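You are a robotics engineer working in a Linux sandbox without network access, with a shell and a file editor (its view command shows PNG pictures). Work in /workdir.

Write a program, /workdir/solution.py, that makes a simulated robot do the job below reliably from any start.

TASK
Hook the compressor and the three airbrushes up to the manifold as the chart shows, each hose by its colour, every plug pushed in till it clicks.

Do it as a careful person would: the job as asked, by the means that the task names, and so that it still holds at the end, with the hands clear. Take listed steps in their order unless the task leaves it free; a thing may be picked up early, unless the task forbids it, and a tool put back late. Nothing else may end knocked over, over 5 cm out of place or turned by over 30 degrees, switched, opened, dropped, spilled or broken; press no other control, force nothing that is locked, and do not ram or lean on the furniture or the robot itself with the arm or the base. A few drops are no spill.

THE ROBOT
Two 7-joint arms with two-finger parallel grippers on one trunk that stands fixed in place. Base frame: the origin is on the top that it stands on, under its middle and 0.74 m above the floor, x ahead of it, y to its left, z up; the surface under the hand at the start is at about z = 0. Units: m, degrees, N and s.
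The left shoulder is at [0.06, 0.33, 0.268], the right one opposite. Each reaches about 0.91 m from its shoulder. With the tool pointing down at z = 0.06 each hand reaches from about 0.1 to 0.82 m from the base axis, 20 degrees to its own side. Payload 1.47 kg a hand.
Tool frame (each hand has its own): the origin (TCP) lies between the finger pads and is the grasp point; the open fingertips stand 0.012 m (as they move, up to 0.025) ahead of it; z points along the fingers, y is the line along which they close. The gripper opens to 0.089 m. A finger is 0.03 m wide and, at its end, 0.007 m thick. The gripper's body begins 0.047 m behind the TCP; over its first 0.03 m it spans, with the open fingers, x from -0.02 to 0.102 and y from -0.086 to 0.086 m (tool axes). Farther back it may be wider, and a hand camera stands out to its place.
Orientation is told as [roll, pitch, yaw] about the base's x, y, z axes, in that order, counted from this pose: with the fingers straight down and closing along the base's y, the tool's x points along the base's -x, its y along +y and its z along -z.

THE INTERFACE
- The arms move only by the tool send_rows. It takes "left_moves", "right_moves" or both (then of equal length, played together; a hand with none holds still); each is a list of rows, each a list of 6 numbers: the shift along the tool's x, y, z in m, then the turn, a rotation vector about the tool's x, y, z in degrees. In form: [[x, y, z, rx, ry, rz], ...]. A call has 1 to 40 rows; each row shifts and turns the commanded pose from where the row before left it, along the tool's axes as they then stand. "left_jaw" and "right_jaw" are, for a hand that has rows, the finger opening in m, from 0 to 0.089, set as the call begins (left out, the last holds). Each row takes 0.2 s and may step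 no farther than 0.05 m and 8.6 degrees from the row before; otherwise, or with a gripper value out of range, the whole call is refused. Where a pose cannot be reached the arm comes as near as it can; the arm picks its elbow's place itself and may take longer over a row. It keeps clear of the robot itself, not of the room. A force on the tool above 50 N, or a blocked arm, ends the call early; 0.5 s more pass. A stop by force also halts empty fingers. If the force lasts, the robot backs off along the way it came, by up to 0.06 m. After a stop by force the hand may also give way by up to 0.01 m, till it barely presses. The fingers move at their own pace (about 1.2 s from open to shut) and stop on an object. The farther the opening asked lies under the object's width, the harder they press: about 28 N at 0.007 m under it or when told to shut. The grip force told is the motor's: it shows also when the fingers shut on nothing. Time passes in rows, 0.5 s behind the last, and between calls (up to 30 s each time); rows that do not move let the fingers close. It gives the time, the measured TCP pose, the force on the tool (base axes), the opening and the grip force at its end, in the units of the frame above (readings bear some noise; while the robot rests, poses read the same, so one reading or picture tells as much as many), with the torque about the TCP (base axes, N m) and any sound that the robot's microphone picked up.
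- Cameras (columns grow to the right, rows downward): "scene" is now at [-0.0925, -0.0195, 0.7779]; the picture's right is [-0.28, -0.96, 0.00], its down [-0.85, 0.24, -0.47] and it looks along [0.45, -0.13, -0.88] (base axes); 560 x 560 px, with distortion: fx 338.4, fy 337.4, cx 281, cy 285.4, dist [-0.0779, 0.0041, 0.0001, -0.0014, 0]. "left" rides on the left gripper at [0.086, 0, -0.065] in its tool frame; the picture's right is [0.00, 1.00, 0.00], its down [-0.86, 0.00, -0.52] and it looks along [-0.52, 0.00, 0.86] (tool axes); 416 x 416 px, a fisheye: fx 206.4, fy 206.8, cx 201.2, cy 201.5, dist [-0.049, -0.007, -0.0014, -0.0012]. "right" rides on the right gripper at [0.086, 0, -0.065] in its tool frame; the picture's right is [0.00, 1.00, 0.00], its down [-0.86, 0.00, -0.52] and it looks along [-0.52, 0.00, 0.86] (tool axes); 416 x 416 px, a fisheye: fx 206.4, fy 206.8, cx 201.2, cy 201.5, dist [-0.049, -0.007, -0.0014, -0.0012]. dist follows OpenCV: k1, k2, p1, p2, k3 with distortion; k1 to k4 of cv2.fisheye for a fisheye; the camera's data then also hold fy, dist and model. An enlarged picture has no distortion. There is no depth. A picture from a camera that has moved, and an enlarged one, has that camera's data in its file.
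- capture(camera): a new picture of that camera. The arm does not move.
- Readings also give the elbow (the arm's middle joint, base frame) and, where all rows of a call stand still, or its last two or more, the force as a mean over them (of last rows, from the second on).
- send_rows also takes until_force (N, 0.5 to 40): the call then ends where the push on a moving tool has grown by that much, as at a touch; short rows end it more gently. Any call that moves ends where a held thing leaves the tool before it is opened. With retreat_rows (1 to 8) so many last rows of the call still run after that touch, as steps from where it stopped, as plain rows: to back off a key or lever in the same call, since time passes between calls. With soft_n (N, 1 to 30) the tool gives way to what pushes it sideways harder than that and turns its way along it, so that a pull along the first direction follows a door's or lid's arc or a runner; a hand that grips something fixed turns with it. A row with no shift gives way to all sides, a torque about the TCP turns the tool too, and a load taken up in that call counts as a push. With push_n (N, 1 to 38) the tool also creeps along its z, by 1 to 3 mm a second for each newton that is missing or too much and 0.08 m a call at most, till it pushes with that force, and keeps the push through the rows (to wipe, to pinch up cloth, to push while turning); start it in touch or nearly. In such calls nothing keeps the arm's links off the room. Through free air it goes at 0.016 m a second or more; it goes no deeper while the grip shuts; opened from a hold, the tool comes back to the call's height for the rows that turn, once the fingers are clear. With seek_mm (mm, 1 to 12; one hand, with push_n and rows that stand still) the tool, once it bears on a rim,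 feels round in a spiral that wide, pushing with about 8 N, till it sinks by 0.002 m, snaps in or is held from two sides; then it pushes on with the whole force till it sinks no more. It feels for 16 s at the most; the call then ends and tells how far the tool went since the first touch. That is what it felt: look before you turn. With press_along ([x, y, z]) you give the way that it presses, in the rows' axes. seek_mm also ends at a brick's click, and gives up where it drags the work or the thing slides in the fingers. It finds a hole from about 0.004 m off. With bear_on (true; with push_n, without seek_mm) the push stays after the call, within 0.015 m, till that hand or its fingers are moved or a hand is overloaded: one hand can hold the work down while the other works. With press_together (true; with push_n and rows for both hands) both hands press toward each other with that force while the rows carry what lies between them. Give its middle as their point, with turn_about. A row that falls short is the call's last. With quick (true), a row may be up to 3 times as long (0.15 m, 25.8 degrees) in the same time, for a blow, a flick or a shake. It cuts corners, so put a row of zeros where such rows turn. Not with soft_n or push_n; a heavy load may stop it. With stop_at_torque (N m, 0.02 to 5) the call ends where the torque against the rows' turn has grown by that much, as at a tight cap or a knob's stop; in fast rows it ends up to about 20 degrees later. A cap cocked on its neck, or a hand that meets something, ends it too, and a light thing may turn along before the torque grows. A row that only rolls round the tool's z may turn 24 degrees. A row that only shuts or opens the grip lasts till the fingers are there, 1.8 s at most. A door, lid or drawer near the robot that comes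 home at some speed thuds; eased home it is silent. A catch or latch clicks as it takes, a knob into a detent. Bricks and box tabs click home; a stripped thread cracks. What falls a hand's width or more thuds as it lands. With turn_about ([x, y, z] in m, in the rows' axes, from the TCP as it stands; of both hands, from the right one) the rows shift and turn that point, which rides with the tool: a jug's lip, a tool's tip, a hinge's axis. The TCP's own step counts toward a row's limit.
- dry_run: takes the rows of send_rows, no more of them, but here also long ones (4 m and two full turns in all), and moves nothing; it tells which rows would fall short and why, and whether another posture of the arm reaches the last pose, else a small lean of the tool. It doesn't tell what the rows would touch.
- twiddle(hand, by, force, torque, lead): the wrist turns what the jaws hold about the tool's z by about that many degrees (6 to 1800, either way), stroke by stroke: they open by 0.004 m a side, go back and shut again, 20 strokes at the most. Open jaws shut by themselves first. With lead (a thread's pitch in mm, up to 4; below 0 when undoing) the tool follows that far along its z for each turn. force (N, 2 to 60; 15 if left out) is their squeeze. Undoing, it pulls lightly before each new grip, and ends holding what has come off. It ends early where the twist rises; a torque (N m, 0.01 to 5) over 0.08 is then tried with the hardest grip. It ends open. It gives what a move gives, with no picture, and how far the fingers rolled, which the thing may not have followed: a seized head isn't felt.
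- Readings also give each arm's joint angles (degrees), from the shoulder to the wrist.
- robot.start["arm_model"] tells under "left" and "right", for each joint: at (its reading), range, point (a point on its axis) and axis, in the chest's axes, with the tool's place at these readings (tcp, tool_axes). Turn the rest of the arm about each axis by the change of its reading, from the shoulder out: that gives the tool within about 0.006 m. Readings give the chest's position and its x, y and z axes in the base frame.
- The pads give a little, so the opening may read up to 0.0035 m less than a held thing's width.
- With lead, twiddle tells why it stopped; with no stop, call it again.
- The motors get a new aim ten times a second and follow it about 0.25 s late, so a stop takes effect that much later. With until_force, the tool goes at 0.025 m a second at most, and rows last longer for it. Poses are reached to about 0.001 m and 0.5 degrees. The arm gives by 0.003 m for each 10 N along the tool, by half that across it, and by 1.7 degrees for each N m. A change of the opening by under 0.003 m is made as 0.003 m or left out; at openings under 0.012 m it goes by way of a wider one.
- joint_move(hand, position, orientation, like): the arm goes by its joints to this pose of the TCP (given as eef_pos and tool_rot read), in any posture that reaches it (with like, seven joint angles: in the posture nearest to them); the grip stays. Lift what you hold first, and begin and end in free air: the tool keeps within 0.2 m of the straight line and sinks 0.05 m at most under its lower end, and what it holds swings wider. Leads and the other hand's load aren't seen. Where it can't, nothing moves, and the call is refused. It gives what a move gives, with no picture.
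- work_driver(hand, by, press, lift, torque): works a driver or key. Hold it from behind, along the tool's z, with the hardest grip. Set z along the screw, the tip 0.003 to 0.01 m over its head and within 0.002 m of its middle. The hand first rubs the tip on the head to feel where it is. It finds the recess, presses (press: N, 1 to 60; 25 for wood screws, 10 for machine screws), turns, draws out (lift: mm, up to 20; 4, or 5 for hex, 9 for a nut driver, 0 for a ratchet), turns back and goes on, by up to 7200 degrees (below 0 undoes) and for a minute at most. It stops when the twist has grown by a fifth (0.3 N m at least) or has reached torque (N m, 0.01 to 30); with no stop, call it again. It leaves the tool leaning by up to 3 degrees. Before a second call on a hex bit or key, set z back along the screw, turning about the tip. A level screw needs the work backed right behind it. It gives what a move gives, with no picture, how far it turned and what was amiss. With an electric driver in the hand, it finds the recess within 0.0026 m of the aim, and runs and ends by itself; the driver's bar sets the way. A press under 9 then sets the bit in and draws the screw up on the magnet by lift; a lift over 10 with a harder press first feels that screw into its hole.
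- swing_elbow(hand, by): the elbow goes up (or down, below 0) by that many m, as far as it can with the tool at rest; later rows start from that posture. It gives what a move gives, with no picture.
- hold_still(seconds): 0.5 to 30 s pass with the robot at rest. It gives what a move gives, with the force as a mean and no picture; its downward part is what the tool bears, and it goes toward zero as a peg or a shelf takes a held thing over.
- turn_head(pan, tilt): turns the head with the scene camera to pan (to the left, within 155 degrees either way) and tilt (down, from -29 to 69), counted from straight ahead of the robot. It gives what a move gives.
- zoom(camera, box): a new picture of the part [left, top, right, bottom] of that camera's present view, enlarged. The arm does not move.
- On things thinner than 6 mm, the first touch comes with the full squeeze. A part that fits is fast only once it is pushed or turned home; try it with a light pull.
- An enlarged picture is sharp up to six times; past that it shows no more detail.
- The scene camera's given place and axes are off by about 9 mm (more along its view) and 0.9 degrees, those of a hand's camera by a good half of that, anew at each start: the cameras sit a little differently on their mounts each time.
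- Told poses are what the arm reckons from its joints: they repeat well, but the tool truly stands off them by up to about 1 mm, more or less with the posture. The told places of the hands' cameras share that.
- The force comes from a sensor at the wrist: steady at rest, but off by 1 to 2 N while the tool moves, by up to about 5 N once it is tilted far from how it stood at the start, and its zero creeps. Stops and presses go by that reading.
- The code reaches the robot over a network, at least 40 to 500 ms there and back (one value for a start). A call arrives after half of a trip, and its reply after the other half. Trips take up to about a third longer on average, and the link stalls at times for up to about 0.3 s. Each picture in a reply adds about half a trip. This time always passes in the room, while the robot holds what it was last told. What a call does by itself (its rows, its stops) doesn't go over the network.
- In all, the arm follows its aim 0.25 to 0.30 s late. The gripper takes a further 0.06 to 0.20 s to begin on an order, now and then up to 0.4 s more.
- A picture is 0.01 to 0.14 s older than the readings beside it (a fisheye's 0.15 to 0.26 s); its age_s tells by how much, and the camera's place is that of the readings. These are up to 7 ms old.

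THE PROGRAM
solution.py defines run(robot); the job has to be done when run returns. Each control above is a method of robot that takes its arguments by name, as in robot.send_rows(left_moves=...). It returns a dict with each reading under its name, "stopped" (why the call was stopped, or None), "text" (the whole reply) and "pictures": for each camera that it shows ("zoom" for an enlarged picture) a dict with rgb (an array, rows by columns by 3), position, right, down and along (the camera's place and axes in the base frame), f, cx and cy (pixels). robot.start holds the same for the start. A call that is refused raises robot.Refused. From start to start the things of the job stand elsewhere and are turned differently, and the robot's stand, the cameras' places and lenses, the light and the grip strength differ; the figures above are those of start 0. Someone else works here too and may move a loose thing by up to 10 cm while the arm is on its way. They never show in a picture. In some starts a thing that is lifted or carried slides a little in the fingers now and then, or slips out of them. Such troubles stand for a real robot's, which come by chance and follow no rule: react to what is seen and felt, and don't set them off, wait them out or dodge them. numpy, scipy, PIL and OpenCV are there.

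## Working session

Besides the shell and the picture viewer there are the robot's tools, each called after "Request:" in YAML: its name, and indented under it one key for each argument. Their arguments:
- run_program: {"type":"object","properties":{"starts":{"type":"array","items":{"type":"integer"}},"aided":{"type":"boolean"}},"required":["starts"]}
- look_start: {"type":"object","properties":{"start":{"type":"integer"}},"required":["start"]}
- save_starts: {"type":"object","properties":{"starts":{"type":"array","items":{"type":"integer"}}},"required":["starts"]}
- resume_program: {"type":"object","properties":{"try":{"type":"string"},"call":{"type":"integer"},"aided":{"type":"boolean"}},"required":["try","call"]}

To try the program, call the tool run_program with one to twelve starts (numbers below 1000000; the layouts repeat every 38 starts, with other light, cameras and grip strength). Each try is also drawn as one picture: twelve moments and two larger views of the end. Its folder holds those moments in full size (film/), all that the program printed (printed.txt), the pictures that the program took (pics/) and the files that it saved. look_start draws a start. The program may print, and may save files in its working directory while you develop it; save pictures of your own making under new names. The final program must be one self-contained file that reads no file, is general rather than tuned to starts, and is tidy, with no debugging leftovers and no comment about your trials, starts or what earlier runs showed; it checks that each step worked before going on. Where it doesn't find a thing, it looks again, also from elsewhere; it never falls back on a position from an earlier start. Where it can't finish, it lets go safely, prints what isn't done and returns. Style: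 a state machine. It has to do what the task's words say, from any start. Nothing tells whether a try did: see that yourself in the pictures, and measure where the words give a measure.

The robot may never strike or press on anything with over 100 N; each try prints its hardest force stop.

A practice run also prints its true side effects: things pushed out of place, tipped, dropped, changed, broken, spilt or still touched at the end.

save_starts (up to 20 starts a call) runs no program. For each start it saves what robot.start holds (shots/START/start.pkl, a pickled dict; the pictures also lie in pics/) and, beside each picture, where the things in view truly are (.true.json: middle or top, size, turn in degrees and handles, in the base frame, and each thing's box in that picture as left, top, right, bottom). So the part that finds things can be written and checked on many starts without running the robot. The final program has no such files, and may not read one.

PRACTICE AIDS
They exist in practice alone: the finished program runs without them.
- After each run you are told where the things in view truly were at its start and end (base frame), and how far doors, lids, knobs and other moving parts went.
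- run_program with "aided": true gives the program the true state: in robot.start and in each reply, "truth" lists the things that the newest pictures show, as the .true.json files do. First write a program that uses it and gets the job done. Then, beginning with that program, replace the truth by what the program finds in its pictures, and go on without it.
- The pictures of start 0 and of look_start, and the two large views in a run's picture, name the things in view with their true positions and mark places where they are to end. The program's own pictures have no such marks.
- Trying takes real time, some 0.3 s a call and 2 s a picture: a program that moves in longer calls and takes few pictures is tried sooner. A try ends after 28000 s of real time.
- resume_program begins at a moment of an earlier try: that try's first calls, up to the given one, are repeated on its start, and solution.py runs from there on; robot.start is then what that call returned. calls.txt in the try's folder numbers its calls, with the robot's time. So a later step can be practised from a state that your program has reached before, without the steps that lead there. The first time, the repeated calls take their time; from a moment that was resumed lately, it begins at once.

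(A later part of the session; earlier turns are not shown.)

```bash
cd /workdir && cat src/h_job.py
```

```text
# ---------------------------------------------------------------- the job

NARROW_OPENING, TAIL_GRIP, SOCKET_GRIP = 0.024, USUAL_GRIP - [0.024, 0, 0], 0.4 * USUAL_GRIP
ENTRY_FORCE, FREE_STANDING_FORCE, LATCH_FORCE = 16.0, 18.0, 44.0
SIDE_FORCE, BRACE_FORCE, TRIAL_PULL = 5.5, 24.0, 11.0
HEAD_POSES = ((-8, 58), (-18, 54), (4, 62))
SETBACK_LIMIT, MOVE_LIMIT = 50, 50
SHOVE, SHOVE_LIMIT, TIP_UP, HAUL_FORCE = 0.02, 0.035, np.array([0.02, 0.0, 0.04]), 25.0


class Job:
    """The state machine: each state is a method that returns the next one."""

    def __init__(self, robot):
        self.rig = Rig(robot)
        self.left, self.right = self.rig.arms.values()
        self.bench = self.views = self.plugs = None
        self.arm = self.socket = None
        self.grasp = self.move = self.grip = self.lean = self.sight = None
        self.setbacks = self.moves = self.shoved = 0
        self.has_searched = False
        self.chance = np.random.default_rng(0)

    def run(self):
        """Whatever goes wrong in a state, the hands are brought to safety and the bench is looked at anew."""
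        state = self.calibrate
        while state:
            try:
                state = state()
            except Exception as setback:
                print(f"{state.__name__}: {setback}")
                self.setbacks += 1
                if self.socket:
                    self.socket.setbacks += 1
                    self.socket.bad_spots += [self.grasp.place] if self.grasp else []
                state = self.recover if self.setbacks < SETBACK_LIMIT else self.give_up

    # Getting to know the bench

    def calibrate(self):
        for arm in self.left, self.right:
            arm.jaw(FINGER_OPENING)
            for ahead, across, yaw in ((0.3, 0.25, 80), (0.27, 0.35, 50), (0.25, 0.15, 100)):
                side = arm.chain.side
                arm.travel(Pose(np.array([ahead, side * across, 0.23]), side * yaw))
                if arm.calibrate():
                    break
            else:
                raise Setback(f"the {arm.hand} camera doesn't see its fingers")
            arm.park()
        return self.survey

    def survey(self):
        rig = self.rig
        rig.face(*HEAD_POSES[self.setbacks % len(HEAD_POSES)])
        ahead = (0.45, 0.35, 0.55)[self.setbacks % 3]
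        tiles = [rig.look((ahead, across, 0.07), 0.16) for across in (0.14, -0.05, -0.24, -0.43)]
        seen, true = [], []
        for arm, *row in ((self.left, 4, PORT_HEIGHT, PORT_PITCH), (self.right, 3, BRUSH_HEIGHT, BRUSH_PITCH)):
            seen.append(find_row(tiles, *row))
            if seen[-1] is None:
                raise Setback(f"no row of {row[0]} sockets in sight")
            true.append(self.measure_row(arm, seen[-1], row))
        rotation, shift = camera_correction(tiles[0].place, np.concatenate(seen), np.concatenate(true))
        rig.correction = rotation @ rig.correction[0], rotation @ rig.correction[1] + shift
        ports, brushes = true
        yaw = yaw_of(ports[0] - brushes[-1]) - 90
        handles = brush_colours(rig.look(brushes[1] + 0.04 * UP, 0.15), brushes, yaw)
        middle = (ports[-1] + brushes[0]) / 2
        chart = read_chart(rig.look(middle + 0.17 * heading(yaw) + 0.13 * UP, 0.33), middle, yaw)
        if handles is None or chart is None:
            raise Setback("the airbrushes' colours or the chart can't be made out")
        self.bench = Bench(ports, brushes, chart[0], handles, chart[1])
        rig.boxes = self.bench.boxes()
        return self.inspect

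    def measure_row(self, arm, guesses, row):
        for yaw, pitch in ((15, -20), (30, -30), (5, -12)):
            arm.travel(arm.viewpoint(guesses.mean(0), 0.23, arm.chain.side * yaw, pitch))
            mouths = find_row([arm.look(guess, 0.05) for guess in guesses], *row)
            if mouths is not None:
                arm.park()
                return mouths
        raise Setback(f"the {arm.hand} camera doesn't find the row of {row[0]} sockets")

    def compressor_views(self):
        """Pictures of what may be the compressor: from the head, then from the left hand."""
        bodies = teal_bodies(self.rig.overview())[:3]
        yield from (self.rig.look(body - [0.05, 0, 0], 0.14) for body in bodies)
        for body, slant in itertools.product(bodies[:1], ((315, -35), (10, -25))):
            self.left.travel(self.left.viewpoint(body, 0.3, *slant))
            view = self.left.look(body - [0.05, 0, 0], 0.12)
            self.left.park()
            yield view

    def locate_compressor(self):
        found = next(filter(None, map(find_compressor, self.compressor_views())), None)
        if not found:
            raise Setback("the compressor isn't in sight")
        self.bench.outlet = self.bench.outlet or Socket("compressor", *found, BLACK, "left", 1)
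        self.bench.outlet.mouth, self.bench.outlet.yaw = found
        self.rig.boxes = self.bench.boxes()

    def inspect(self):
        """With both hands out of the way: what sits in the sockets, and where do the loose plugs lie?"""
        self.arm = self.socket = self.grasp = None
        self.has_searched = False
        self.left.park()
        self.right.park()
        self.locate_compressor()
        self.views, self.plugs = [], []
        self.add_views(self.rig.look((0.275, across, 0), 0.24) for across in (0.2, -0.15, -0.5))
        self.check_sockets()
        if all(socket.state == SEATED for socket in self.bench.sockets):
            print("All plugs have clicked in.")
            return None
        for arm in self.right, self.left:
            if len(self.plugs) < sum(socket.state == EMPTY for socket in self.bench.sockets):
                spots = grid([0.2, 0.38], arm.chain.side * np.array([0.35, 0.5, 0.65]), [0.0])
                self.add_views(arm.look(spot, 0.1) for spot in spots if self.bench.margin(spot) > 0)
        return self.choose

    def add_views(self, views):
        """Adds pictures of the bench and the loose plugs that they show."""
        views = list(views)
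        found = self.plugs + [plug for view in views for plug in find_plugs(view, self.rig.boxes)]
        self.views, self.plugs = self.views + views, []
        for plug in sorted(found, key=lambda plug: -plug.likeness):
            known = [other.place for other in self.plugs if other.colour == plug.colour]
            if self.bench.margin(plug.place) > 0 and all(math.dist(plug.place, place) > 0.03 for place in known):
                self.plugs.append(plug)

    def check_sockets(self):
        """Finds plugs that have come out. After a pop that nothing in sight accounts for, each plug has to be tried."""
        popped, self.rig.heard = "pop" in self.rig.heard, []
        for socket in self.bench.sockets:
            if socket.state != EMPTY and not any(socket.shows_plug(view) for view in self.views):
                view = self.rig.look(socket.mouth, 0.1)
                popped = popped and socket.shows_plug(view)
                if find_hole(view, socket.mouth, socket.yaw, 0.004)[1] > HOLE_LIKENESS:
                    print(f"{socket.name}: the plug has come out")
                    socket.state, socket.has_clicked = EMPTY, False
        for socket in self.bench.sockets if popped else []:
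            socket.state = min(socket.state, STARTED)
        self.rig.boxes = self.bench.boxes()

    # Choosing what to do next

    def choose(self):
        """Of the sockets that are due, serves the most pressing one."""
        waiting = [socket for socket in self.bench.sockets if socket.state != SEATED]
        for _, due in itertools.groupby(sorted(waiting, key=lambda socket: socket.turn), lambda socket: socket.turn):
            grasps = {socket: self.direct_grasp(socket) for socket in due}
            for socket in sorted(grasps, key=lambda socket: self.urgency(socket, grasps[socket])):
                self.socket, self.grasp = socket, grasps[socket]
                state = self.first_step()
                if state:
                    return state
        self.socket = self.grasp = None
        if not self.has_searched:
            return self.search
        for socket in waiting:
            socket.setbacks += 1
        raise Setback("no plug or hose can be taken")

    def urgency(self, socket, grasp):
        """First what is begun; then the plugs that other hoses would soon shut in; then the rest in their order."""
        bench, plug = self.bench, self.plug_for(socket)
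        if socket.state == STARTED or grasp and socket.tries:
            return 0
        if plug and (bench.across(plug.place) < 0.03 if socket.hand == "left"
                     else not grasp and bench.ahead(plug.place) > -0.07):
            return 1 + bench.across(plug.place)
        return 2 if socket is bench.outlet and grasp else 3 + bench.sockets.index(socket)

    def direct_grasp(self, socket):
        plug = socket.state == EMPTY and self.plug_for(socket)
        grasp = plug and plug_grasp(self.takers(socket), plug.place, plug.yaw)
        return grasp if grasp and not grasp.cluttered(plug.view) else None

    def first_step(self):
        """The state that begins the work at the chosen socket, or None."""
        socket, grasp, bench = self.socket, self.grasp, self.bench
        if socket.state == STARTED:
            return self.regrip
        if socket is bench.outlet and self.shoved < SHOVE_LIMIT and bench.is_cramped():
            return self.make_room
        for draw in self.draws() if self.moves < MOVE_LIMIT else []:
            self.move = draw.best()
            if self.move:
                self.socket = draw.socket
                return self.draw_out
        would_wrap = grasp and bench.beyond(bench.overhanging(socket, self.views), socket.mouth, grasp.place) > 0
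        if grasp and not would_wrap and not socket.mishaps_at(grasp.place) or self.moves >= MOVE_LIMIT:
            return grasp and self.pick
        plug, mate_plug = self.plug_for(socket), self.plug_for(bench.mate(socket))
        ends = [plug] if plug and socket.mishaps_at(plug.place) < 3 else []
        ends += [None] if not ends or socket.tries >= PULL_TRIES else []
        plans = [Fetch(self.rig, bench, socket, self.takers(socket), self.views, end, mate_plug) for end in ends]
        for plan in plans:
            self.move = plan.best()
            if self.move:
                return self.fetch
        self.grasp = grasp or plans[0].hook()
        return self.grasp and (self.pick if grasp else self.rake)

    def draws(self):
        """If the chosen socket's loose hose runs under the compressor: a plan for each end, the longer one first."""
        ends = self.socket, self.bench.mate(self.socket)
        plans = [Draw(self.rig, self.bench, end, self.views, self.plug_for(end)) for end in ends
                 if ends[0].state == ends[1].state == EMPTY and end.tries < TRIES_IN_TURN and self.plug_for(end)]
        return sorted((plan for plan in plans if plan.is_pinned), key=lambda plan: -plan.entry)

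    def search(self):
        """Looks over the bench from nearby, with each hand's camera in turn."""
        self.has_searched, views = True, self.views
        for arm in self.right, self.left:
            side = arm.chain.side
            spot = np.array([self.chance.uniform(0.25, 0.38), side * self.chance.uniform(0.05, 0.3) - 0.08, 0])
            arm.travel(arm.viewpoint(spot, 0.33, side * 45, 0))
            self.add_views(arm.look(spot + shift, 0.1) for shift in grid([-0.08, 0.08], [-0.15, 0, 0.15], [0]))
            arm.park()
        self.views = views
        return self.choose

    def takers(self, socket):
        """The hands that can bring a plug to a socket, the handier one first."""
        arm = self.rig.arms[socket.hand]
        able = [one for one in (arm, arm.other) if self.lean_at(socket, one, -STANDOFF, NARROW_OPENING) is not None]
        return able or [arm]

    def whim(self, socket):
        """Noise for a choice at a socket where things keep going wrong, so that the hand tries another way."""
        return self.chance.normal(0, 0.002 * np.clip(socket.setbacks - 1, 0, 2))

    def lean_at(self, socket, arm, depth, opening, pitches=(0,), favoured=0):
        """The lean that leaves a hand the most room while it pushes a plug home from this depth, or None."""
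        choices = []
        with self.rig.among(self.bench.boxes(without=[socket])):
            for roll, pitch in itertools.product((0, 8, -8, 15, -15, 22, -22), pitches):
                lean = np.array([roll, pitch, 0]) @ level_axes(socket.yaw)
                first, last = (socket.pose_for(at, USUAL_GRIP, lean) for at in (depth, HOME_DEPTH))
                found = [arm.posture(pose, opening=opening) for pose in (first, last, first.drawn_back(0.06))]
                can_push = all(found) and arm.chain.reaches(last.shifted(LATCH_FORCE / ARM_STIFFNESS * socket.way))
                if can_push and all(arm.chain.slack(joints) > 8 for joints, _ in found):
                    room = min(0.015, self.bench.room_at(socket, lean, depth, opening), *(room for _, room in found))
                    choices.append((room - 0.0002 * abs(roll - favoured) + 0.0001 * pitch + self.whim(socket), lean))
                    if choices[-1][0] >= 0.015:
                        break
        return max(choices, key=lambda choice: choice[0])[1] if choices else None

    def plug_for(self, socket):
        """The loose plug that belongs in a socket: of two, the one on its side."""
        mate = self.bench.mate(socket)
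        own = [plug for plug in self.plugs if plug.colour == socket.colour][:1 + (mate.state == EMPTY)]
        side = heading(self.bench.yaw + (90 if socket.hand == "left" else -90))
        if len(own) == 2:
            return max(own, key=lambda plug: plug.place @ side)
        return next((plug for plug in own if mate.state != EMPTY or heading(plug.yaw) @ side > 0), None)

    # Getting the compressor out of the way

    @contextlib.contextmanager
    def holding_outlet(self, arm):
        """Keeps a hand shut on the compressor's socket for a while; it lets go once it bears no load."""
        socket = self.bench.outlet
        arm.jaw(FINGER_OPENING)
        with self.rig.among(self.bench.boxes(without=[socket, "compressor"])):
            poses = [socket.pose_for(PINCH_TO_TIP, SOCKET_GRIP, roll * socket.way) for roll in (0, 15, -15, 30, -30)]
            arm.travel(max(poses, key=lambda pose: min(0.01, (arm.posture(pose) or (0, -1))[1])))
        arm.settle()
        arm.jaw(0)
        try:
            if arm.opening < PLUG.widths[0]:
                raise Setback("the fingers didn't close on the compressor's socket")
            yield
        finally:
            arm.relax()
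            arm.jaw(FINGER_OPENING)
            arm.withdraw()

    def make_room(self):
        """Eases the compressor's front a finger's width away from the manifold."""
        arm, self.grasp = self.left, None
        self.shoved += SHOVE / 4
        with self.holding_outlet(arm):
            start = arm.pose.place
            arm.haul(SHOVE * heading(self.socket.yaw + 90), HAUL_FORCE)
            self.shoved += math.dist(start, arm.pose.place)
        return self.inspect

    def draw_out(self):
        """Pulls a hose out from under the compressor while the other hand tips that up by its socket."""
        self.moves += 1
        self.grasp = self.move.grasp
        self.close_on(self.approach())
        arm, holder = self.arm, self.arm.other
        with self.holding_outlet(holder):
            level = holder.pose.place
            try:
                holder.haul(TIP_UP @ level_axes(self.bench.outlet.yaw), HAUL_FORCE)
                arm.feel(self.move.start, SNAG_FORCE)
            finally:
                holder.haul(level - holder.pose.place, TOUCH_FORCE / 2)
        holder.park()
        arm.feel(arm.pose.at_height(self.move.lay.place[2] + 0.004))
        arm.withdraw()
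        self.socket.moves += 1
        return self.inspect

    # Taking hold

    def approach(self):
        """Hovers over a plug or hose, looks where it lies now, and gives the grasp that fits that."""
        grasp, colour = self.grasp, self.socket.colour
        self.arm = arm = grasp.arm
        arm.jaw(grasp.part.opening)
        arm.travel(grasp.pose.drawn_back(LOOK_RISE))
        view = arm.look(grasp.place, 0.07)
        if grasp.part is PLUG:
            before = self.plug_for(self.socket)
            spots = [(plug.place - GRASP_BEHIND * heading(plug.yaw), plug.yaw)
                     for plug in find_plugs(view, self.rig.boxes) if plug.colour == colour
                     and math.dist(plug.place, before.place) < 0.03 and abs(wrap(plug.yaw - before.yaw)) < 45]
        else:
            found = (find_hose(view, colour, grasp.place + along * heading(grasp.yaw), grasp.yaw, 0.02)
                     for along in sorted(span(0.036, 0.012), key=abs))
            spots = [(place, yaw) for place, yaw, likeness in found if likeness > 0.5]
        if not spots:
            raise Setback(f"the {NAMES[colour]} hose isn't where it lay")
        for place, yaw in spots:
            fitting = grasp._replace(place=place, yaw=grasp.yaw + wrap(2 * (yaw - grasp.yaw)) / 2)
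            if not fitting.cluttered(view) and arm.posture(fitting.pose):
                return fitting
        raise Setback("there is no room for the fingers")

    def reach_down(self, pose):
        arm = self.arm
        if not arm.feel(pose):
            arm.feel(pose, step=FINE_STEP / 2)
        if arm.pose.place[2] > pose.place[2] + 0.003:
            raise Setback("the fingers don't get down to the bench")

    def close_on(self, grasp):
        """Goes down around what lies on the bench and shuts the fingers on it."""
        arm, (least, most) = self.arm, grasp.part.widths
        self.grasp = grasp
        arm.creep(grasp.pose.drawn_back(0.05))
        self.reach_down(grasp.pose)
        arm.jaw(0)
        if not least < arm.opening < most:
            arm.jaw(grasp.part.opening)
            raise Setback("the fingers didn't close on what they should")

    def fetch(self):
        """Moves the hose's end to where its plug can be taken."""
        self.moves += 1
        self.grasp = self.move.grasp
        self.close_on(self.approach())
        arm, path = self.arm, self.move.path(self.grasp.pose)
        arm.follow([path, path[1:], path[2:]])
        if not arm.holds:
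            raise Setback("the hose has slipped from the fingers")
        arm.feel(self.move.lay.shifted(0.004 * UP))
        arm.withdraw()
        self.socket.moves += 1
        return self.inspect

    def rake(self):
        """Drags a hose that no grasp reaches out from under the sockets, with the shut fingers for a hook."""
        self.moves += 1
        self.arm, pose = self.grasp.arm, self.grasp.pose
        self.arm.jaw(0)
        self.arm.travel(pose.drawn_back(0.05))
        self.reach_down(pose)
        self.arm.feel(self.grasp.raked)
        self.arm.withdraw()
        self.socket.moves += 1
        return self.inspect

    def pick(self):
        self.lean = self.lean_at(self.socket, self.grasp.arm, -STANDOFF, PLUG.widths[1])
        if self.lean is None:
            raise Setback(f"the {self.grasp.arm.hand} hand has no room at the socket")
        self.close_on(self.approach())
        pose = self.grasp.pose.at_height(self.arm.pose.place[2])
        self.grip = pose.axes.T @ (self.grasp.place - pose.place)
        return self.carry

    # Plugging in

    def pose_for(self, depth, offset=0.0):
        return self.socket.pose_for(depth, self.grip, self.lean).shifted(offset)

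    def depth(self):
        return (self.arm.pose.place - self.pose_for(0).place) @ self.socket.way

    def check_hold(self, part=PLUG):
        if self.arm.opening < 0.85 * part.widths[0]:
            raise Setback("the plug isn't between the fingers")

    def carry(self):
        self.arm.travel(self.pose_for(-1.5 * STANDOFF).drawn_up(CARRY_HEIGHT))
        self.check_hold()
        self.arm.follow([[self.pose_for(-STANDOFF)]])
        return self.aim

    def aim(self):
        """Sees where the hole is and how the plug sits in the fingers; leans the hand till the plug is level."""
        arm, socket = self.arm, self.socket
        for leans_left in (2, 1, 0):
            arm.settle()
            self.check_hold()
            view = arm.look(socket.mouth - 0.04 * socket.way, 0.045)
            place, axes = view.tool
            mouth, likeness = find_hole(view, socket.mouth, socket.yaw, 0.008)
            seen = fit_held_plug(view, socket.colour, place + axes @ self.grip + GRASP_BEHIND * socket.way, socket.yaw)
            if likeness < HOLE_LIKENESS or not seen:
                raise Setback("the socket isn't where it was" if seen else "the plug can't be made out")
            socket.mouth, (tip, axis) = mouth, seen
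            pitch = math.degrees(math.asin(axis[2]))
            grip, lean = axes.T @ (tip - PINCH_TO_TIP * axis - place), self.lean + pitch * heading(socket.yaw + 90)
            with self.rig.among(self.bench.boxes(without=[socket])):
                can_lean = all(arm.posture(socket.pose_for(at, grip, lean)) for at in (-STANDOFF, HOME_DEPTH))
            if abs(pitch) < ASKEW or not can_lean or not leans_left:
                break
            self.grip, self.lean = grip, lean
            arm.creep(self.pose_for(-STANDOFF))
        self.grip = axes.T @ (tip - PINCH_TO_TIP * socket.way - place)
        self.sight = axes.T @ (tip - view.place) / ((tip - view.place) @ socket.way)
        arm.creep(self.pose_for(-0.012))
        return self.insert

    def press(self, limit):
        """Pushes the plug along the socket, or pulls it, till it snaps or the force is reached.

        A sideways load jams the plug, so that is eased first.
        """
        arm, way, start = self.arm, self.socket.way, self.depth()
        for _ in range(24):
            missing = limit + arm.load @ way
            aside = (arm.load - (arm.load @ way) * way) * (self.depth() > 2 * RIM_DEPTH)
            is_straight = np.linalg.norm(aside) < SIDE_FORCE
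            if "snap" in self.rig.heard or is_straight and np.sign(limit) * missing < 1.5:
                break
            if not start - 0.003 < self.depth() < HOME_DEPTH + 0.005:
                break
            push = np.clip(missing, -8, 16 if is_straight else 3)
            arm.nudge(0.5 * (push * way + aside) / ARM_STIFFNESS)
        return "snap" in self.rig.heard

    def is_fast(self):
        """Tries the plug with a light pull."""
        self.arm.relax()
        depth = self.depth()
        self.press(-TRIAL_PULL)
        self.arm.relax()
        return self.depth() > depth - 0.0015

    def insert(self):
        """If the tip meets the rim, the depth of that touch tells where it lies on the camera's line of sight."""
        arm, socket = self.arm, self.socket
        socket.state = STARTED
        ring = [turn(angle * socket.way) @ (0.003 * UP) for angle in np.radians([0, 180, 60, 240, 120, 300])]
        for attempt, offset in enumerate([0.0, 0.0] + ring):
            if attempt:
                arm.nudge(self.pose_for(-0.004, offset).place - arm.aim.place)
            if self.press(ENTRY_FORCE) or self.depth() > ENTERED_DEPTH:
                break
            lead = max(RIM_DEPTH - self.depth(), 0)
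            arm.relax()
            arm.nudge(-0.004 * socket.way)
            if attempt == 0:
                self.grip = self.grip + lead * self.sight
        else:
            arm.creep(self.pose_for(-STANDOFF))
            socket.state = EMPTY
            raise Setback("the plug doesn't find the hole")
        loose = socket is self.bench.outlet
        if self.press(FREE_STANDING_FORCE if loose else LATCH_FORCE):
            return self.finish
        socket.is_stiff = not loose
        return self.release

    def regrip(self):
        """Takes a plug that sits in its socket but may not be home; at the compressor, with the right hand.

        A plug that is so stiff that the fingers slide on it is taken by its tapering tail.
        """
        socket = self.socket
        loose = socket is self.bench.outlet
        self.arm = arm = self.right if loose else self.rig.arms[socket.hand]
        self.grip = TAIL_GRIP if socket.is_stiff else USUAL_GRIP
        depth = STARTED_DEPTH + 0.003 * socket.has_clicked
        for opening in FINGER_OPENING, NARROW_OPENING:
            self.lean = self.lean_at(socket, arm, depth + self.grip[0], opening, (0, -10, -20), 15 * loose)
            if self.lean is not None:
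                break
        else:
            raise Setback(f"the {arm.hand} hand can't reach the plug")
        arm.jaw(opening)
        with self.rig.among(self.bench.boxes(without=[socket])):
            arm.travel(self.pose_for(depth))
        arm.settle()
        arm.jaw(0)
        socket.misses = 0 if arm.holds else socket.misses + 1
        if socket.misses > 1:
            socket.state, socket.has_clicked = EMPTY, False
        self.check_hold(HOSE if socket.is_stiff else PLUG)
        arm.relax()
        if socket.has_clicked and self.is_fast():
            return self.finish
        return self.brace if loose else self.press_home

    def brace(self):
        """The left hand holds the compressor down, clear of its knob, so that the push doesn't shove it away."""
        socket, arm = self.socket, self.left
        arm.jaw(0)
        choices = []
        with self.rig.among(self.bench.boxes(without=[socket, "compressor"])):
            for slant, along, toward, spin in itertools.product((30, 42), (0.06, 0.085), (-90, -120), (135, 180, 225)):
                spot = socket.mouth + np.array([along, 0.037, 0.055]) @ level_axes(socket.yaw)
                top = Pose(spot, toward + spin, slant * heading(toward - 90)).drawn_back(tip_reach(0))
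                hover = top.shifted(0.04 * UP)
                found = [arm.posture(pose) for pose in (top, hover, hover.drawn_aside(0.1))]
                if all(found) and arm.chain.slack(found[0][0]) > 8:
                    room = min(0.025, *(room for _, room in found))
                    choices.append((room - 0.0006 * slant + self.whim(socket), top, hover))
            if not choices:
                raise Setback("the left hand can't reach the compressor's top")
            _, top, hover = max(choices, key=lambda choice: choice[0])
            arm.travel(hover.drawn_aside(0.1))
            arm.follow([[hover]])
        if arm.feel(top.shifted(-0.015 * UP), 5, FINE_STEP):
            raise Setback("the left hand doesn't meet the compressor's top")
        arm.act("send_rows", push_n=BRACE_FORCE, bear_on=True, press_along=(top.axes.T @ -UP).tolist(),
                **arm.moves([np.zeros(6)] * 6))
        return self.press_home

    def press_home(self):
        """A plug that doesn't click even when pushed by its tail is drawn out again."""
        arm, socket = self.arm, self.socket
        if self.press(LATCH_FORCE) or not socket.is_stiff and self.is_fast():
            return self.finish
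        arm.relax()
        if socket.is_stiff and arm.feel(self.pose_for(-STANDOFF), TRIAL_PULL):
            socket.state, socket.has_clicked = EMPTY, False
            self.grasp = Grasp(arm, PLUG, (socket.mouth - 0.12 * socket.way) * [1, 1, 0], socket.yaw)
        socket.is_stiff = not socket.is_stiff
        raise Setback("the plug doesn't click")

    def finish(self):
        socket = self.socket
        socket.state, socket.has_clicked, socket.is_stiff = SEATED, True, False
        print(f"{socket.name}: the {NAMES[socket.colour]} plug is in")
        return self.release

    def release(self):
        self.arm.relax()
        self.arm.let_go()
        self.unbrace()
        self.arm.withdraw()
        return self.inspect

    def unbrace(self):
        if self.arm is self.right and self.left.shut:
            self.left.feel(self.left.pose.shifted(0.025 * UP), 35)
            self.left.feel(self.left.pose.drawn_aside(0.1).shifted(0.015 * UP))
            self.left.withdraw()
            self.left.park()

    # Trouble

    def recover(self):
        """Lays down what is held and takes the hands up."""
        arm = self.arm
        if arm and "snap" in self.rig.heard:
            self.socket.has_clicked, self.socket.is_stiff = True, False
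        with contextlib.suppress(Setback):
            if arm and arm.holds and self.socket.state != EMPTY:
                arm.relax()
                arm.let_go()
            self.unbrace()
        self.arm = None
        if arm and arm.holds and self.socket.state == EMPTY:
            with contextlib.suppress(Setback):
                if arm.pose.place[2] > 0.05:
                    arm.travel(self.grasp.pose.drawn_back(0.04))
            arm.feel(arm.pose.at_height(self.grasp.pose.place[2] + 0.003))
        self.socket = None
        for arm in self.left, self.right:
            if arm.shut or arm.pose.place[2] < FREE_HEIGHT - 0.005:
                arm.withdraw()
            if not arm.is_parked:
                arm.back_out()
        return self.inspect if self.bench else self.calibrate

    def give_up(self):
        for step in self.recover, self.recover, self.left.park, self.right.park:
                step()
        if self.bench and self.bench.outlet:
            missing = [f"the plug at {socket.name}" for socket in self.bench.sockets if socket.state != SEATED]
            print("Not done:", ", ".join(missing or ["the last look at the plugs"]))
        else:
            print("Not done: the sockets weren't all found, so no hose is hooked up.")


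def run(robot):
    Job(robot).run()
```

View /workdir/v/a.png

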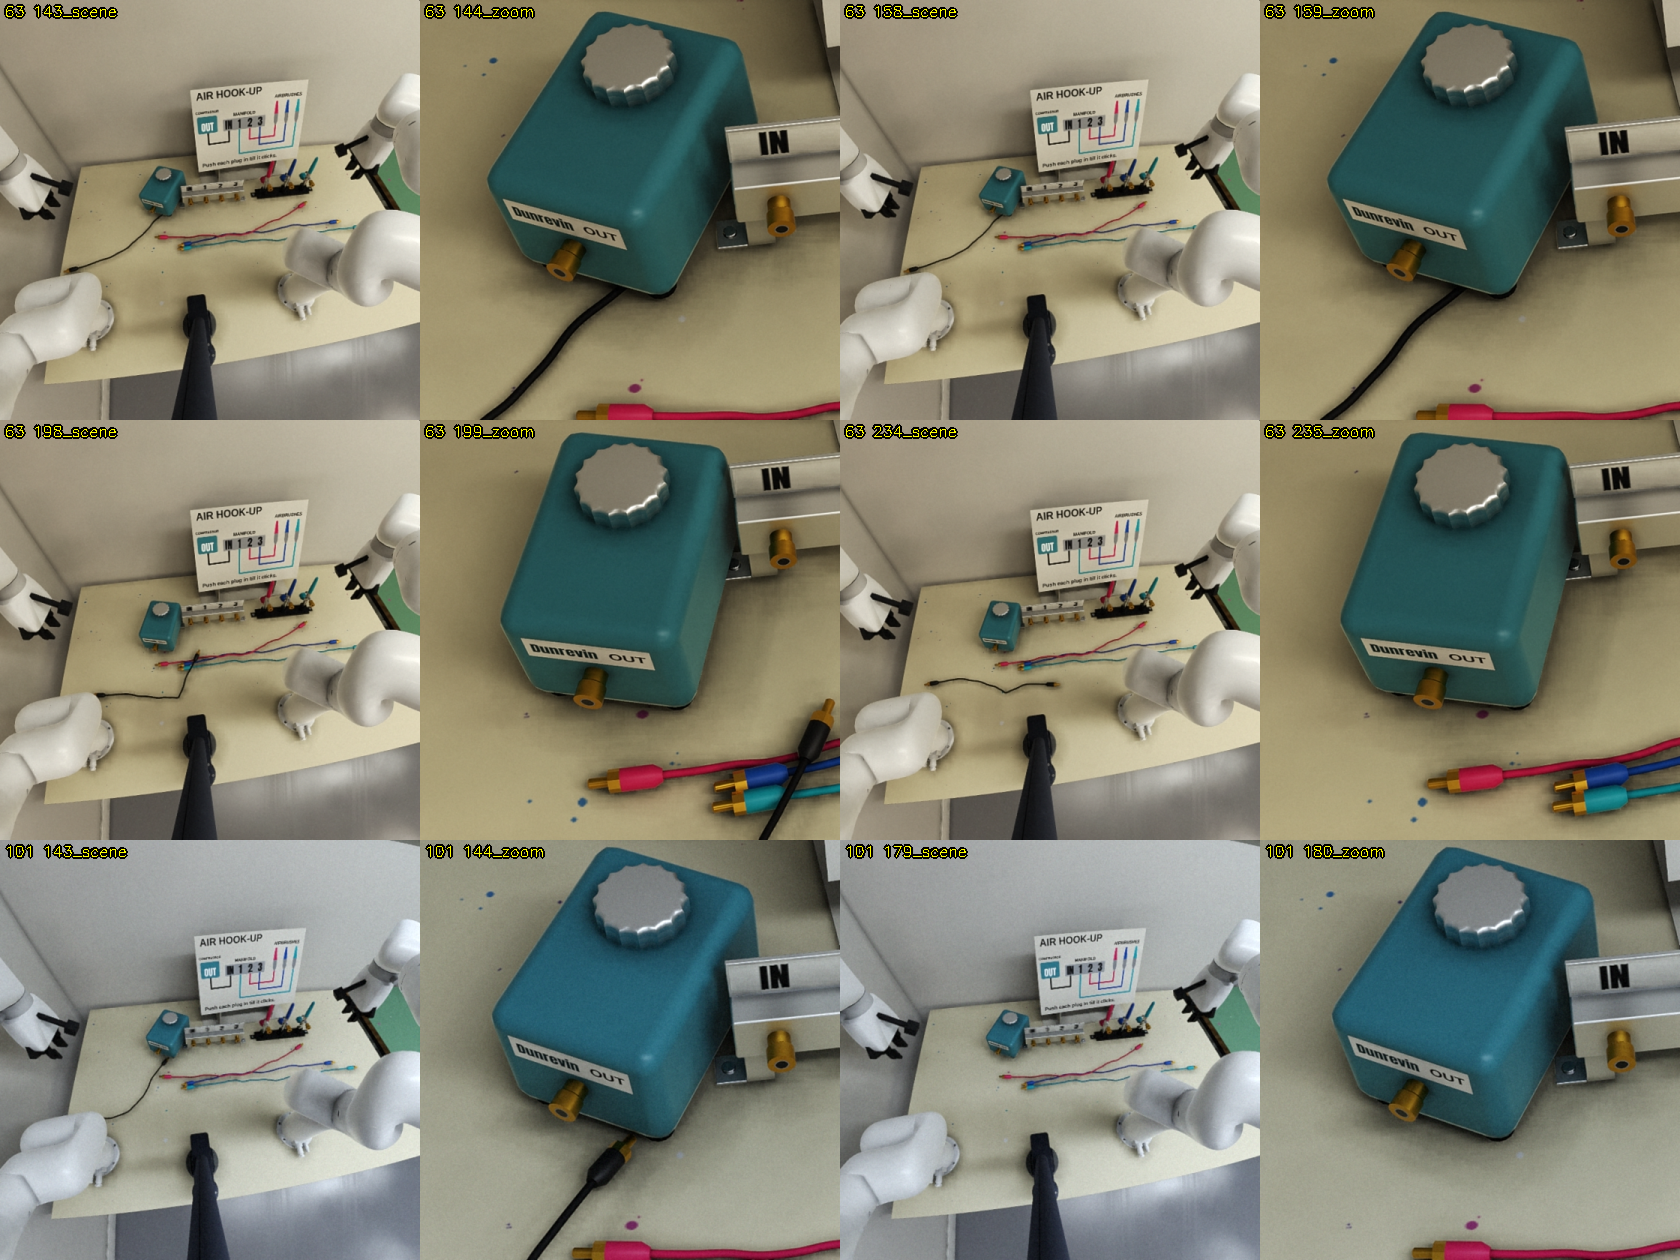

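```bash
cd /workdir && cat src/f_bench.py && cat src/e_robot.py
```

```text
# ---------------------------------------------------------------- the bench

EMPTY, STARTED, SEATED = range(3)
TRIES_IN_TURN, PULL_TRIES = 6, 4
GRASP_BEHIND = 0.011
PINCH_TO_TIP = GRASP_BEHIND + TRUE_TIP
USUAL_GRIP = np.array([0.0, 0.0, 0.016])
STANDOFF, RIM_DEPTH, ENTERED_DEPTH, STARTED_DEPTH, HOME_DEPTH = 0.03, 0.001, 0.0035, 0.0105, 0.017


class Socket:
    """A socket, the colour of the hose that belongs in it, the hand that serves it and the stage when it is due."""

    def __init__(self, name, mouth, yaw, colour, hand, stage):
        self.name, self.mouth, self.yaw, self.colour, self.hand, self.stage = name, mouth, yaw, colour, hand, stage
        self.state = EMPTY
        self.setbacks = self.moves = self.misses = 0
        self.has_clicked = self.is_stiff = False
        self.bad_spots = []

    @property
    def tries(self):
        return self.setbacks + self.moves

    @property
    def turn(self):
        """A socket that gives trouble lets others go first."""
        return self.stage + self.tries // TRIES_IN_TURN

    @property
    def way(self):
        return heading(self.yaw)

    def mishaps_at(self, place):
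        """How often things went wrong after reaching for this socket's plug or hose there."""
        return sum(math.dist(place, spot) < 0.02 for spot in self.bad_spots)

    def pose_for(self, depth, grip, lean):
        """The tool's pose that puts a plug's tip so deep in, if the plug is pinched at this point of the tool."""
        pose = Pose(self.mouth + (depth - PINCH_TO_TIP) * self.way, self.yaw, lean)
        return pose.shifted(-pose.axes @ grip)

    def box(self):
        front, across = 0.0 if self.state == EMPTY else -0.035, np.array([-0.011, 0.011])
        return Box(self.mouth, self.yaw, (front, 0.03), across, self.mouth[2] + across)

    def shows_plug(self, view):
        sleeve = self.mouth + grid(np.linspace(-0.029, -0.017, 5), span(0.004, 0.002), [0.0]) @ level_axes(self.yaw)
        return view.shows(sleeve, self.colour).mean() > 0.5


class Bench:
    """The sockets and what stands around them.

    The manifold's inlet is due first, since its plug lies where the other hoses will hang. A hose that has its
    left plug in pushes its right one out into the open, so the airbrushes come last. Ports are served from right
    to left and airbrushes from left to right, so that no plug has to pass the hose before it.
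    """

    def __init__(self, ports, brushes, port_colours, handle_colours, chart_edge):
        self.yaw = yaw_of(ports[0] - brushes[-1]) - 90
        self.manifold, self.holder, self.chart_edge = ports.mean(0), brushes.mean(0), chart_edge
        self.outlet = None
        self.fixed = [Socket("manifold IN", ports[0], self.yaw, BLACK, "right", 0)]
        self.fixed += [Socket(f"port {i}", ports[i], self.yaw, port_colours[i - 1], "left", 1) for i in (3, 2, 1)]
        self.fixed += [Socket(f"{NAMES[colour]} airbrush", mouth, self.yaw, colour, "right", 2)
                       for mouth, colour in zip(brushes, handle_colours)]

    @property
    def sockets(self):
        return self.fixed + [self.outlet] * (self.outlet is not None)

    def mate(self, socket):
        return next(other for other in self.sockets if other.colour == socket.colour and other is not socket)

    def ahead(self, points):
        """How far these points lie beyond the line of the sockets' mouths."""
        return (points - self.manifold) @ heading(self.yaw)

    def across(self, points):
        """How far these points lie to the left of the manifold's middle."""
        return (points - self.manifold) @ heading(self.yaw + 90)

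    def margin(self, points):
        """How far these points lie within the left and right edges of the bench's top."""
        across = self.across(points) - self.across(self.holder)
        return np.minimum(across + 0.42, 0.86 - across)

    def overhanging(self, socket, views):
        """The sockets whose hoses hang over the one that belongs in this socket, while that is worth minding."""
        flanks = np.array([grid(np.arange(-0.15, 0.02, 0.002), [0.022 * side, 0.036 * side], [HOSE_HEIGHT])
                           for side in (-1, 1)]) @ level_axes(self.yaw)

        def passes_under(other):
            seen = [view.shows(other.mouth * [1, 1, 0] + flanks, socket.colour) for view in views]
            return np.max(seen, (0, 2)).min() > 0.5

        hung = [other for other in self.fixed if other.state != EMPTY and other.colour != socket.colour]
        return list(filter(passes_under, hung)) if socket.tries < PULL_TRIES else []

    def beyond(self, sockets, start, points):
        """How far the points lie on the other side of these sockets' hoses, as seen from the start."""
        lines = [self.across(other.mouth) for other in sockets]
        past = [np.sign(line - self.across(start)) * (self.across(points) - line) for line in lines]
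        return np.max(past, 0) if past else np.full(np.shape(points)[:-1], -1.0)

    def room_at(self, socket, lean, depth, opening):
        """The least room around a gripper that pushes a plug home from this depth."""
        poses = [socket.pose_for(at, USUAL_GRIP, lean) for at in np.linspace(depth, HOME_DEPTH, 9)]
        balls = np.concatenate([gripper_balls(pose.place, pose.axes, opening) for pose in poses])
        return least_gap(self.boxes(without=[socket]), balls)

    def is_cramped(self):
        """Whether the manifold stands in the way of fingers that bring a plug to the compressor."""
        return self.room_at(self.outlet, -15 * self.outlet.way, -STANDOFF, 2 * SLEEVE_RADIUS) < 0.008

    @property
    def compressor(self):
        return Box(self.outlet.mouth, self.outlet.yaw, (0.022, 0.19), (-0.06, 0.06), (0, 0.105))

    def boxes(self, without=()):
        left = self.across(self.chart_edge)
        boxes = [TRUNK,
                 Box(self.manifold, self.yaw, (0.024, 0.06), (-0.122, 0.122), (0, 0.073)),
                 Box(self.manifold, self.yaw, (0.046, 0.06), (-0.122, 0.122), (0, 0.111)),
                 Box(self.manifold, self.yaw, (0.025, 0.07), (-0.155, 0.155), (0, 0.01)),
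                 Box(self.manifold, self.yaw, (0.105, 0.3), (left - 0.42, left), (0, 0.2)),
                 Box(self.manifold, self.yaw, (0.145, 0.3), (left - 0.42, left), (0, 0.38)),
                 Box(self.holder, self.yaw, (0.022, 0.086), (-0.12, 0.12), (0, 0.195)),
                 Box(self.holder, self.yaw, (0.022, 0.065), (-0.145, 0.145), (0, 0.015)),
                 Box(self.holder, self.yaw, (0.34, 2), (-2, 2), (0, 2)),
                 Box(self.holder, self.yaw, (-2, 2), (0.94, 2), (0, 2))]
        if self.outlet:
            boxes.append(Box(self.outlet.mouth, self.outlet.yaw, (0.125, 0.18), (-0.03, 0.03), (0, 0.125)))
            boxes += [] if "compressor" in without else [self.compressor]
        return boxes + [socket.box() for socket in self.sockets if socket not in without]


# ---------------------------------------------------------------- the robot

ARM_STIFFNESS, SHOULDER_ROOM = 1550.0, 0.155
LOOK_RISE, CARRY_HEIGHT, FREE_HEIGHT = 0.09, 0.15, 0.19
TOUCH_FORCE, SNAG_FORCE, FINE_STEP = 8.0, 10.0, 0.002
TRUNK = Box((0, 0), 0, (-0.1, 0.06), (-0.04, 0.04), (0, 0.9))
PARKS = {"left": Pose(np.array([0.29, 0.35, 0.31]), 80.0), "right": Pose(np.array([0.33, -0.52, 0.29]), -90.0)}


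class Setback(Exception):
    """A step didn't work out."""


class Refusal(Setback):
    """The robot didn't take an order."""


class Rig:
    """The robot with its newest readings, what it has heard and the boxes that it keeps clear of."""

    def __init__(self, robot):
        self.robot = robot
        self.readings = dict(robot.start)
        self.heard = []
        self.boxes = [TRUNK, Box((0, 0), 0, (-1, 2), (0.53, 2), (0, 2))]
        self.scene = View(robot.start["pictures"]["scene"])
        self.correction = (np.eye(3), np.zeros(3))
        self.arms = {hand: Arm(self, hand) for hand in HANDS}

    def call(self, control, **arguments):
        try:
            reply = getattr(self.robot, control)(**arguments)
        except self.robot.Refused as refusal:
            raise Refusal(f"{control} was refused: {refusal}") from None
        self.readings.update(reply)
        sounds = " ".join(line for line in reply["text"].splitlines() if line.startswith("heard"))
        self.heard += [sound for sound in ("snap", "pop") if sound in sounds]
        return reply

    @contextlib.contextmanager
    def among(self, boxes):
        """Keeps clear of other boxes for a while."""
        usual, self.boxes = self.boxes, boxes
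        try:
            yield
        finally:
            self.boxes = usual

    def zoom(self, camera, view, point, reach):
        """An enlarged picture of what lies within reach of a point."""
        size = len(view.rgb)
        half = int(np.clip(reach * view.scale(point), size / 12, size / 2))
        column, row = np.clip(view.project(point), half, size - half).astype(int).tolist()
        box = [column - half, row - half, column + half, row + half]
        return View(self.call("zoom", camera=camera, box=box)["pictures"]["zoom"])

    def face(self, pan, tilt):
        """Turns the head; the scene camera's correction turns with it."""
        self.call("turn_head", pan=pan, tilt=tilt)
        before, self.scene = self.scene, View(self.call("capture", camera="scene")["pictures"]["scene"])
        carry = self.scene.axes @ before.axes.T
        rotation, shift = self.correction
        offset = carry @ (rotation @ before.place + shift - before.place)
        rotation = carry @ rotation @ carry.T
        self.correction = rotation, self.scene.place + offset - rotation @ self.scene.place

    def look(self, point, reach):
        return self.zoom("scene", self.scene.moved(*self.correction), np.array(point), reach).moved(*self.correction)

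    def overview(self):
        return View(self.call("capture", camera="scene")["pictures"]["scene"]).moved(*self.correction)


class Arm:
    """One arm with its gripper and camera."""

    def __init__(self, rig, hand):
        self.rig, self.hand = rig, hand
        self.chain = Chain(rig.readings["arm_model"][hand], np.array(rig.readings["chest position"]))
        self.camera = View(rig.readings["pictures"][hand])
        self.camera.place, self.camera.axes = CAMERA_PLACE, CAMERA_AXES
        self.shut = False
        self.aim = self.rest = None
        self.correction = (np.eye(3), np.zeros(3))

    def reading(self, name):
        return np.array(self.rig.readings[f"{self.hand}_{name}"], float)

    @property
    def other(self):
        return next(arm for arm in self.rig.arms.values() if arm is not self)

    @property
    def joints(self):
        return self.reading("joint angles")

    @property
    def opening(self):
        return float(self.reading("width"))

    @property
    def load(self):
        return self.reading("force") - self.rest

    @property
    def holds(self):
        return self.shut and self.opening > 0.002

    @property
    def pose(self):
        place, axes = self.reading("eef_pos"), tool_axes(*self.reading("tool_rot"))
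        lean = np.cross(-UP, axes[:, 2])
        lean *= math.acos(np.clip(-axes[2, 2], -1, 1)) / max(np.linalg.norm(lean), 1e-9)
        about = self.chain.side * (self.joints[6] + 180 - self.joints[0] - self.joints[2])
        return Pose(place, wrap(yaw_of(turn(-lean) @ -axes[:, 0]), about), np.degrees(lean))

    def natural_yaw(self, yaw):
        """The same heading, counted so that this arm's last joint can get there."""
        return wrap(yaw, self.chain.side * 135)

    # Planning

    def balls(self):
        """Spheres that the other arm has to keep out of."""
        chain, pose = self.chain, self.pose
        hand = gripper_balls(pose.place, pose.axes, self.opening)
        return np.r_[chain.foot, [[*chain.shoulder, SHOULDER_ROOM]], chain.balls(self.joints), hand]

    def room(self, balls, others):
        return min(least_gap(self.rig.boxes, balls), gap_between(balls, others))

    def posture(self, pose, near=None, opening=None):
        """The easiest joint angles that reach a pose and the room that they leave, or None."""
        others, hand = self.other.balls(), gripper_balls(pose.place, pose.axes, opening or self.opening)
        hand_room = self.room(hand, np.r_[others, self.chain.foot])
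        choices = []
        for swing, joints in self.chain.postures(pose.place, pose.yaw, pose.axes) if hand_room > 0 else []:
            slack, room = self.chain.slack(joints), self.room(self.chain.balls(joints), others)
            if slack > 4 and room > 0:
                cost = swing + 4 * max(0, 20 - slack) + 1500 * max(0, 0.05 - room)
                cost += 0 if near is None else 0.5 * np.abs(joints - near)[:6].max()
                choices.append((cost, joints, min(room, hand_room)))
        return min(choices, key=lambda choice: choice[0])[1:] if choices else None

    def reaches(self, grasp):
        """Whether the hand can come down to a pose along its fingers."""
        return all(self.posture(grasp.drawn_back(by)) for by in (0.0, LOOK_RISE))

    def plan(self, poses, start=None):
        """Short hops along the straight lines through these poses, each with its posture; or None."""
        start, joints, hops = (start, self.posture(start)[0], []) if start else (self.pose, self.joints, [])
        for goal in poses:
            count = max(np.linalg.norm(goal.place - start.place) / 0.17, abs(goal.yaw - start.yaw) / 50,
                        np.linalg.norm(goal.lean - start.lean) / 25)
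            for share in np.linspace(0, 1, math.ceil(count) + 1)[1:] if count > 0.02 else []:
                pose = start.toward(goal, share)
                found = self.posture(pose, joints)
                if found is None or not self.passes(joints, found[0]):
                    return None
                joints = found[0]
                hops.append((pose, joints))
            start = goal
        return hops

    def passes(self, start, end):
        """Whether the arm keeps clear between two postures, or at least gets no closer than it was."""
        others, rooms = self.other.balls(), []
        for joints in np.linspace(start, end, 6)[:-1]:
            hand = gripper_balls(*self.chain.frames(joints)[2:], self.opening)
            rooms.append(self.room(np.r_[self.chain.balls(joints), hand], others))
        return min(rooms) >= min(rooms[0] - 0.002, 0)

    # Moving

    def travel(self, goal):
        """Goes to a pose by way of the air above the hoses: straight if it can, else over the bench's open middle."""
        height = CARRY_HEIGHT if self.holds else FREE_HEIGHT
        start, end = self.pose.drawn_up(height), goal.drawn_up(height)
        top = max(start.place[2], end.place[2])
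        detours = [[], [start.at_height(top), end.at_height(top)]]
        for rise, ahead in itertools.product((0.0, 0.08), (0.3, 0.25, 0.36)):
            bends = [pose._replace(place=np.array([ahead, pose.place[1], top + rise])) for pose in (start, end)]
            detours += [[bends[0].toward(bends[1], 0.5)], bends]
        leaving, arriving = (self.highest_over(pose, height) for pose in (self.pose, goal))
        self.follow([leaving, *detour, arriving, goal] for detour in detours)

    def highest_over(self, pose, height):
        """The pose drawn back along the fingers to this height, or as near to it as the arm gets."""
        overs = (pose.drawn_up(z) for z in np.arange(height, pose.place[2], -0.02))
        return next((over for over in overs if self.posture(over) and self.posture(over.drawn_back(0.01))), pose)

    def follow(self, routes):
        """Takes the first route that is open. Low over the bench, or with a load, the hand feels its way."""
        for hops in map(self.plan, routes):
            if hops is not None:
                with contextlib.suppress(Refusal):
                    for pose, joints in hops:
                        wary = self.holds or min(self.pose.place[2], pose.place[2]) < FREE_HEIGHT - 0.005
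                        if wary:
                            self.creep(pose)
                        if not wary or pose.place[2] > CARRY_HEIGHT - 0.01 and np.abs(self.joints - joints).max() > 15:
                            self.act("joint_move", hand=self.hand, position=pose.place.tolist(),
                                     orientation=tool_angles(pose.axes).tolist(), like=joints.tolist())
                    return
        raise Setback(f"the {self.hand} arm finds no way")

    def act(self, control, **arguments):
        reply = self.rig.call(control, **arguments)
        if reply["stopped"]:
            raise Setback(f"the {self.hand} arm was stopped: {reply['stopped']}")
        return reply

    def rows_to(self, goal, step):
        start = self.pose
        twist = Rotation.from_matrix(start.axes.T @ goal.axes).as_rotvec()
        count = math.ceil(np.clip(max(math.dist(goal.place, start.place) / step, np.linalg.norm(twist) / 0.1), 1, 40))
        return [np.r_[(start.axes @ turn(twist * i / count)).T @ (goal.place - start.place), np.degrees(twist)] / count
                for i in range(count)]

    def moves(self, rows):
        return {f"{self.hand}_moves": np.array(rows, float).tolist()}

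    def tuck(self):
        """Raises the elbow if it has sunk toward a wall, as it may while the hand goes along rows."""
        pose, gap = self.pose, least_gap(self.rig.boxes, self.chain.balls(self.joints))
        for _, upright in self.chain.postures(pose.place, pose.yaw, pose.axes)[:1] if gap < 0.04 else []:
            if least_gap(self.rig.boxes, self.chain.balls(upright)) > gap + 0.015:
                self.act("swing_elbow", hand=self.hand, by=0.1)

    def feel(self, goal, force=TOUCH_FORCE, step=0.005):
        """Goes slowly toward a pose; tells whether it got there without a touch."""
        self.tuck()
        stopped = self.rig.call("send_rows", until_force=force, **self.moves(self.rows_to(goal, step)))["stopped"]
        self.aim = self.pose
        return not stopped

    def creep(self, goal):
        """Goes slowly to a pose; at a touch or a tug it backs off a little."""
        start = self.pose
        if not self.feel(goal, SNAG_FORCE):
            self.feel(self.pose.toward(start, 0.015 / max(math.dist(self.pose.place, start.place), 0.015)))
            raise Setback(f"the {self.hand} hand was held up on its way, or lost its load")
        if math.dist(self.pose.place, goal.place) > 0.008:
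            raise Setback(f"the {self.hand} arm falls short")

    def settle(self):
        """Notes where the free hand rests and what its force sensor reads there."""
        self.act("send_rows", **self.moves([np.zeros(6)] * 2))
        self.aim, self.rest = self.pose, self.reading("force")

    def nudge(self, shift):
        """Shifts the aim of a hand that has settled, whatever holds the tool back."""
        count = math.ceil(np.linalg.norm(shift) / 0.004) or 1
        rows = [np.r_[self.aim.axes.T @ shift / count, 0, 0, 0]] * count + [np.zeros(6)]
        if "out of reach" not in self.act("send_rows", **self.moves(rows))["text"]:
            self.aim = self.aim.shifted(shift)

    def haul(self, shift, force):
        """Drags a heavy thing by short nudges till the tool has come so far, or till it takes this force."""
        start, way = self.pose.place, unit(shift)
        for _ in range(30):
            if (self.pose.place - start - shift) @ way > -0.001 or -self.load @ way > force:
                break
            self.nudge(0.004 * way)

    def relax(self):
        """Takes the load off by drawing the aim back to where the tool truly is, for the arm sags under a push."""
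        for share in (0.7, 1.0):
            load, back = np.linalg.norm(self.load), self.pose.place - self.aim.place
            if load > 4:
                self.nudge(share * back / max(np.linalg.norm(back) * ARM_STIFFNESS / (1.2 * load), 1))

    def jaw(self, opening):
        self.shut = opening == 0
        self.act("send_rows", **self.moves([np.zeros(6)]), **{f"{self.hand}_jaw": opening})

    def let_go(self):
        if self.holds:
            self.jaw(max(self.opening + 0.006, 0.017))

    def withdraw(self):
        """Lets go and draws the hand up. If a hose has caught on it, it gives way to the pull and tries again."""
        self.let_go()
        self.feel(self.pose.drawn_back(0.06), SNAG_FORCE)
        for _ in range(5):
            heights = [z for z in (0.28, 0.24) if self.posture(self.pose.at_height(z))] + [FREE_HEIGHT]
            if self.feel(self.pose.at_height(heights[0]), SNAG_FORCE):
                self.jaw(FINGER_OPENING)
                return
            self.feel(self.pose.shifted(0.03 * unit(self.reading("force") - [3, 0, 0])), 2 * SNAG_FORCE)
        raise Setback(f"the {self.hand} hand is caught")

    def back_out(self):
        """Goes a little toward the open air on its own side, away from the fixtures and the rest of the robot."""
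        self.feel(self.pose.shifted(0.05 * unit([0.28, self.chain.side * 0.2, 0.3] - self.pose.place)))

    @property
    def is_parked(self):
        return math.dist(self.pose.place, PARKS[self.hand].place) < 0.01

    def park(self):
        if not self.is_parked:
            self.travel(PARKS[self.hand])

    # Looking

    def look(self, point, reach):
        """An enlarged picture around a point. The view also holds the tool's place and axes at that time."""
        pose = self.pose
        view = self.rig.zoom(self.hand, self.camera.moved(*self.correction).moved(pose.axes, pose.place), point, reach)
        turned = Rotation.from_matrix(view.axes @ CAMERA_AXES.T).as_matrix()
        place = view.place - turned @ CAMERA_PLACE
        view = view.moved(turned.T, -turned.T @ place).moved(*self.correction).moved(turned, place)
        view.tool = place, turned
        return view

    def viewpoint(self, point, distance, yaw, pitch):
        """The pose from which the camera sees a point just past the fingertips."""
        pose = Pose(np.zeros(3), yaw, pitch * heading(yaw + 90))
        return pose.shifted(point - pose.axes @ (CAMERA_PLACE + distance * unit([-0.45, 0, 0.89])))

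    def calibrate(self):
        """Finds how the camera truly sits from where it sees the fingers; tells whether they were seen well."""
        self.correction = (np.eye(3), np.zeros(3))
        pose = self.pose
        view = self.look(pose.place + 0.008 * pose.axes[:, 2], 0.032)
        place, axes = view.tool
        *self.correction, share = fit_fingers(view.moved(axes.T, -axes.T @ place), self.opening)
        return share > 0.7
```

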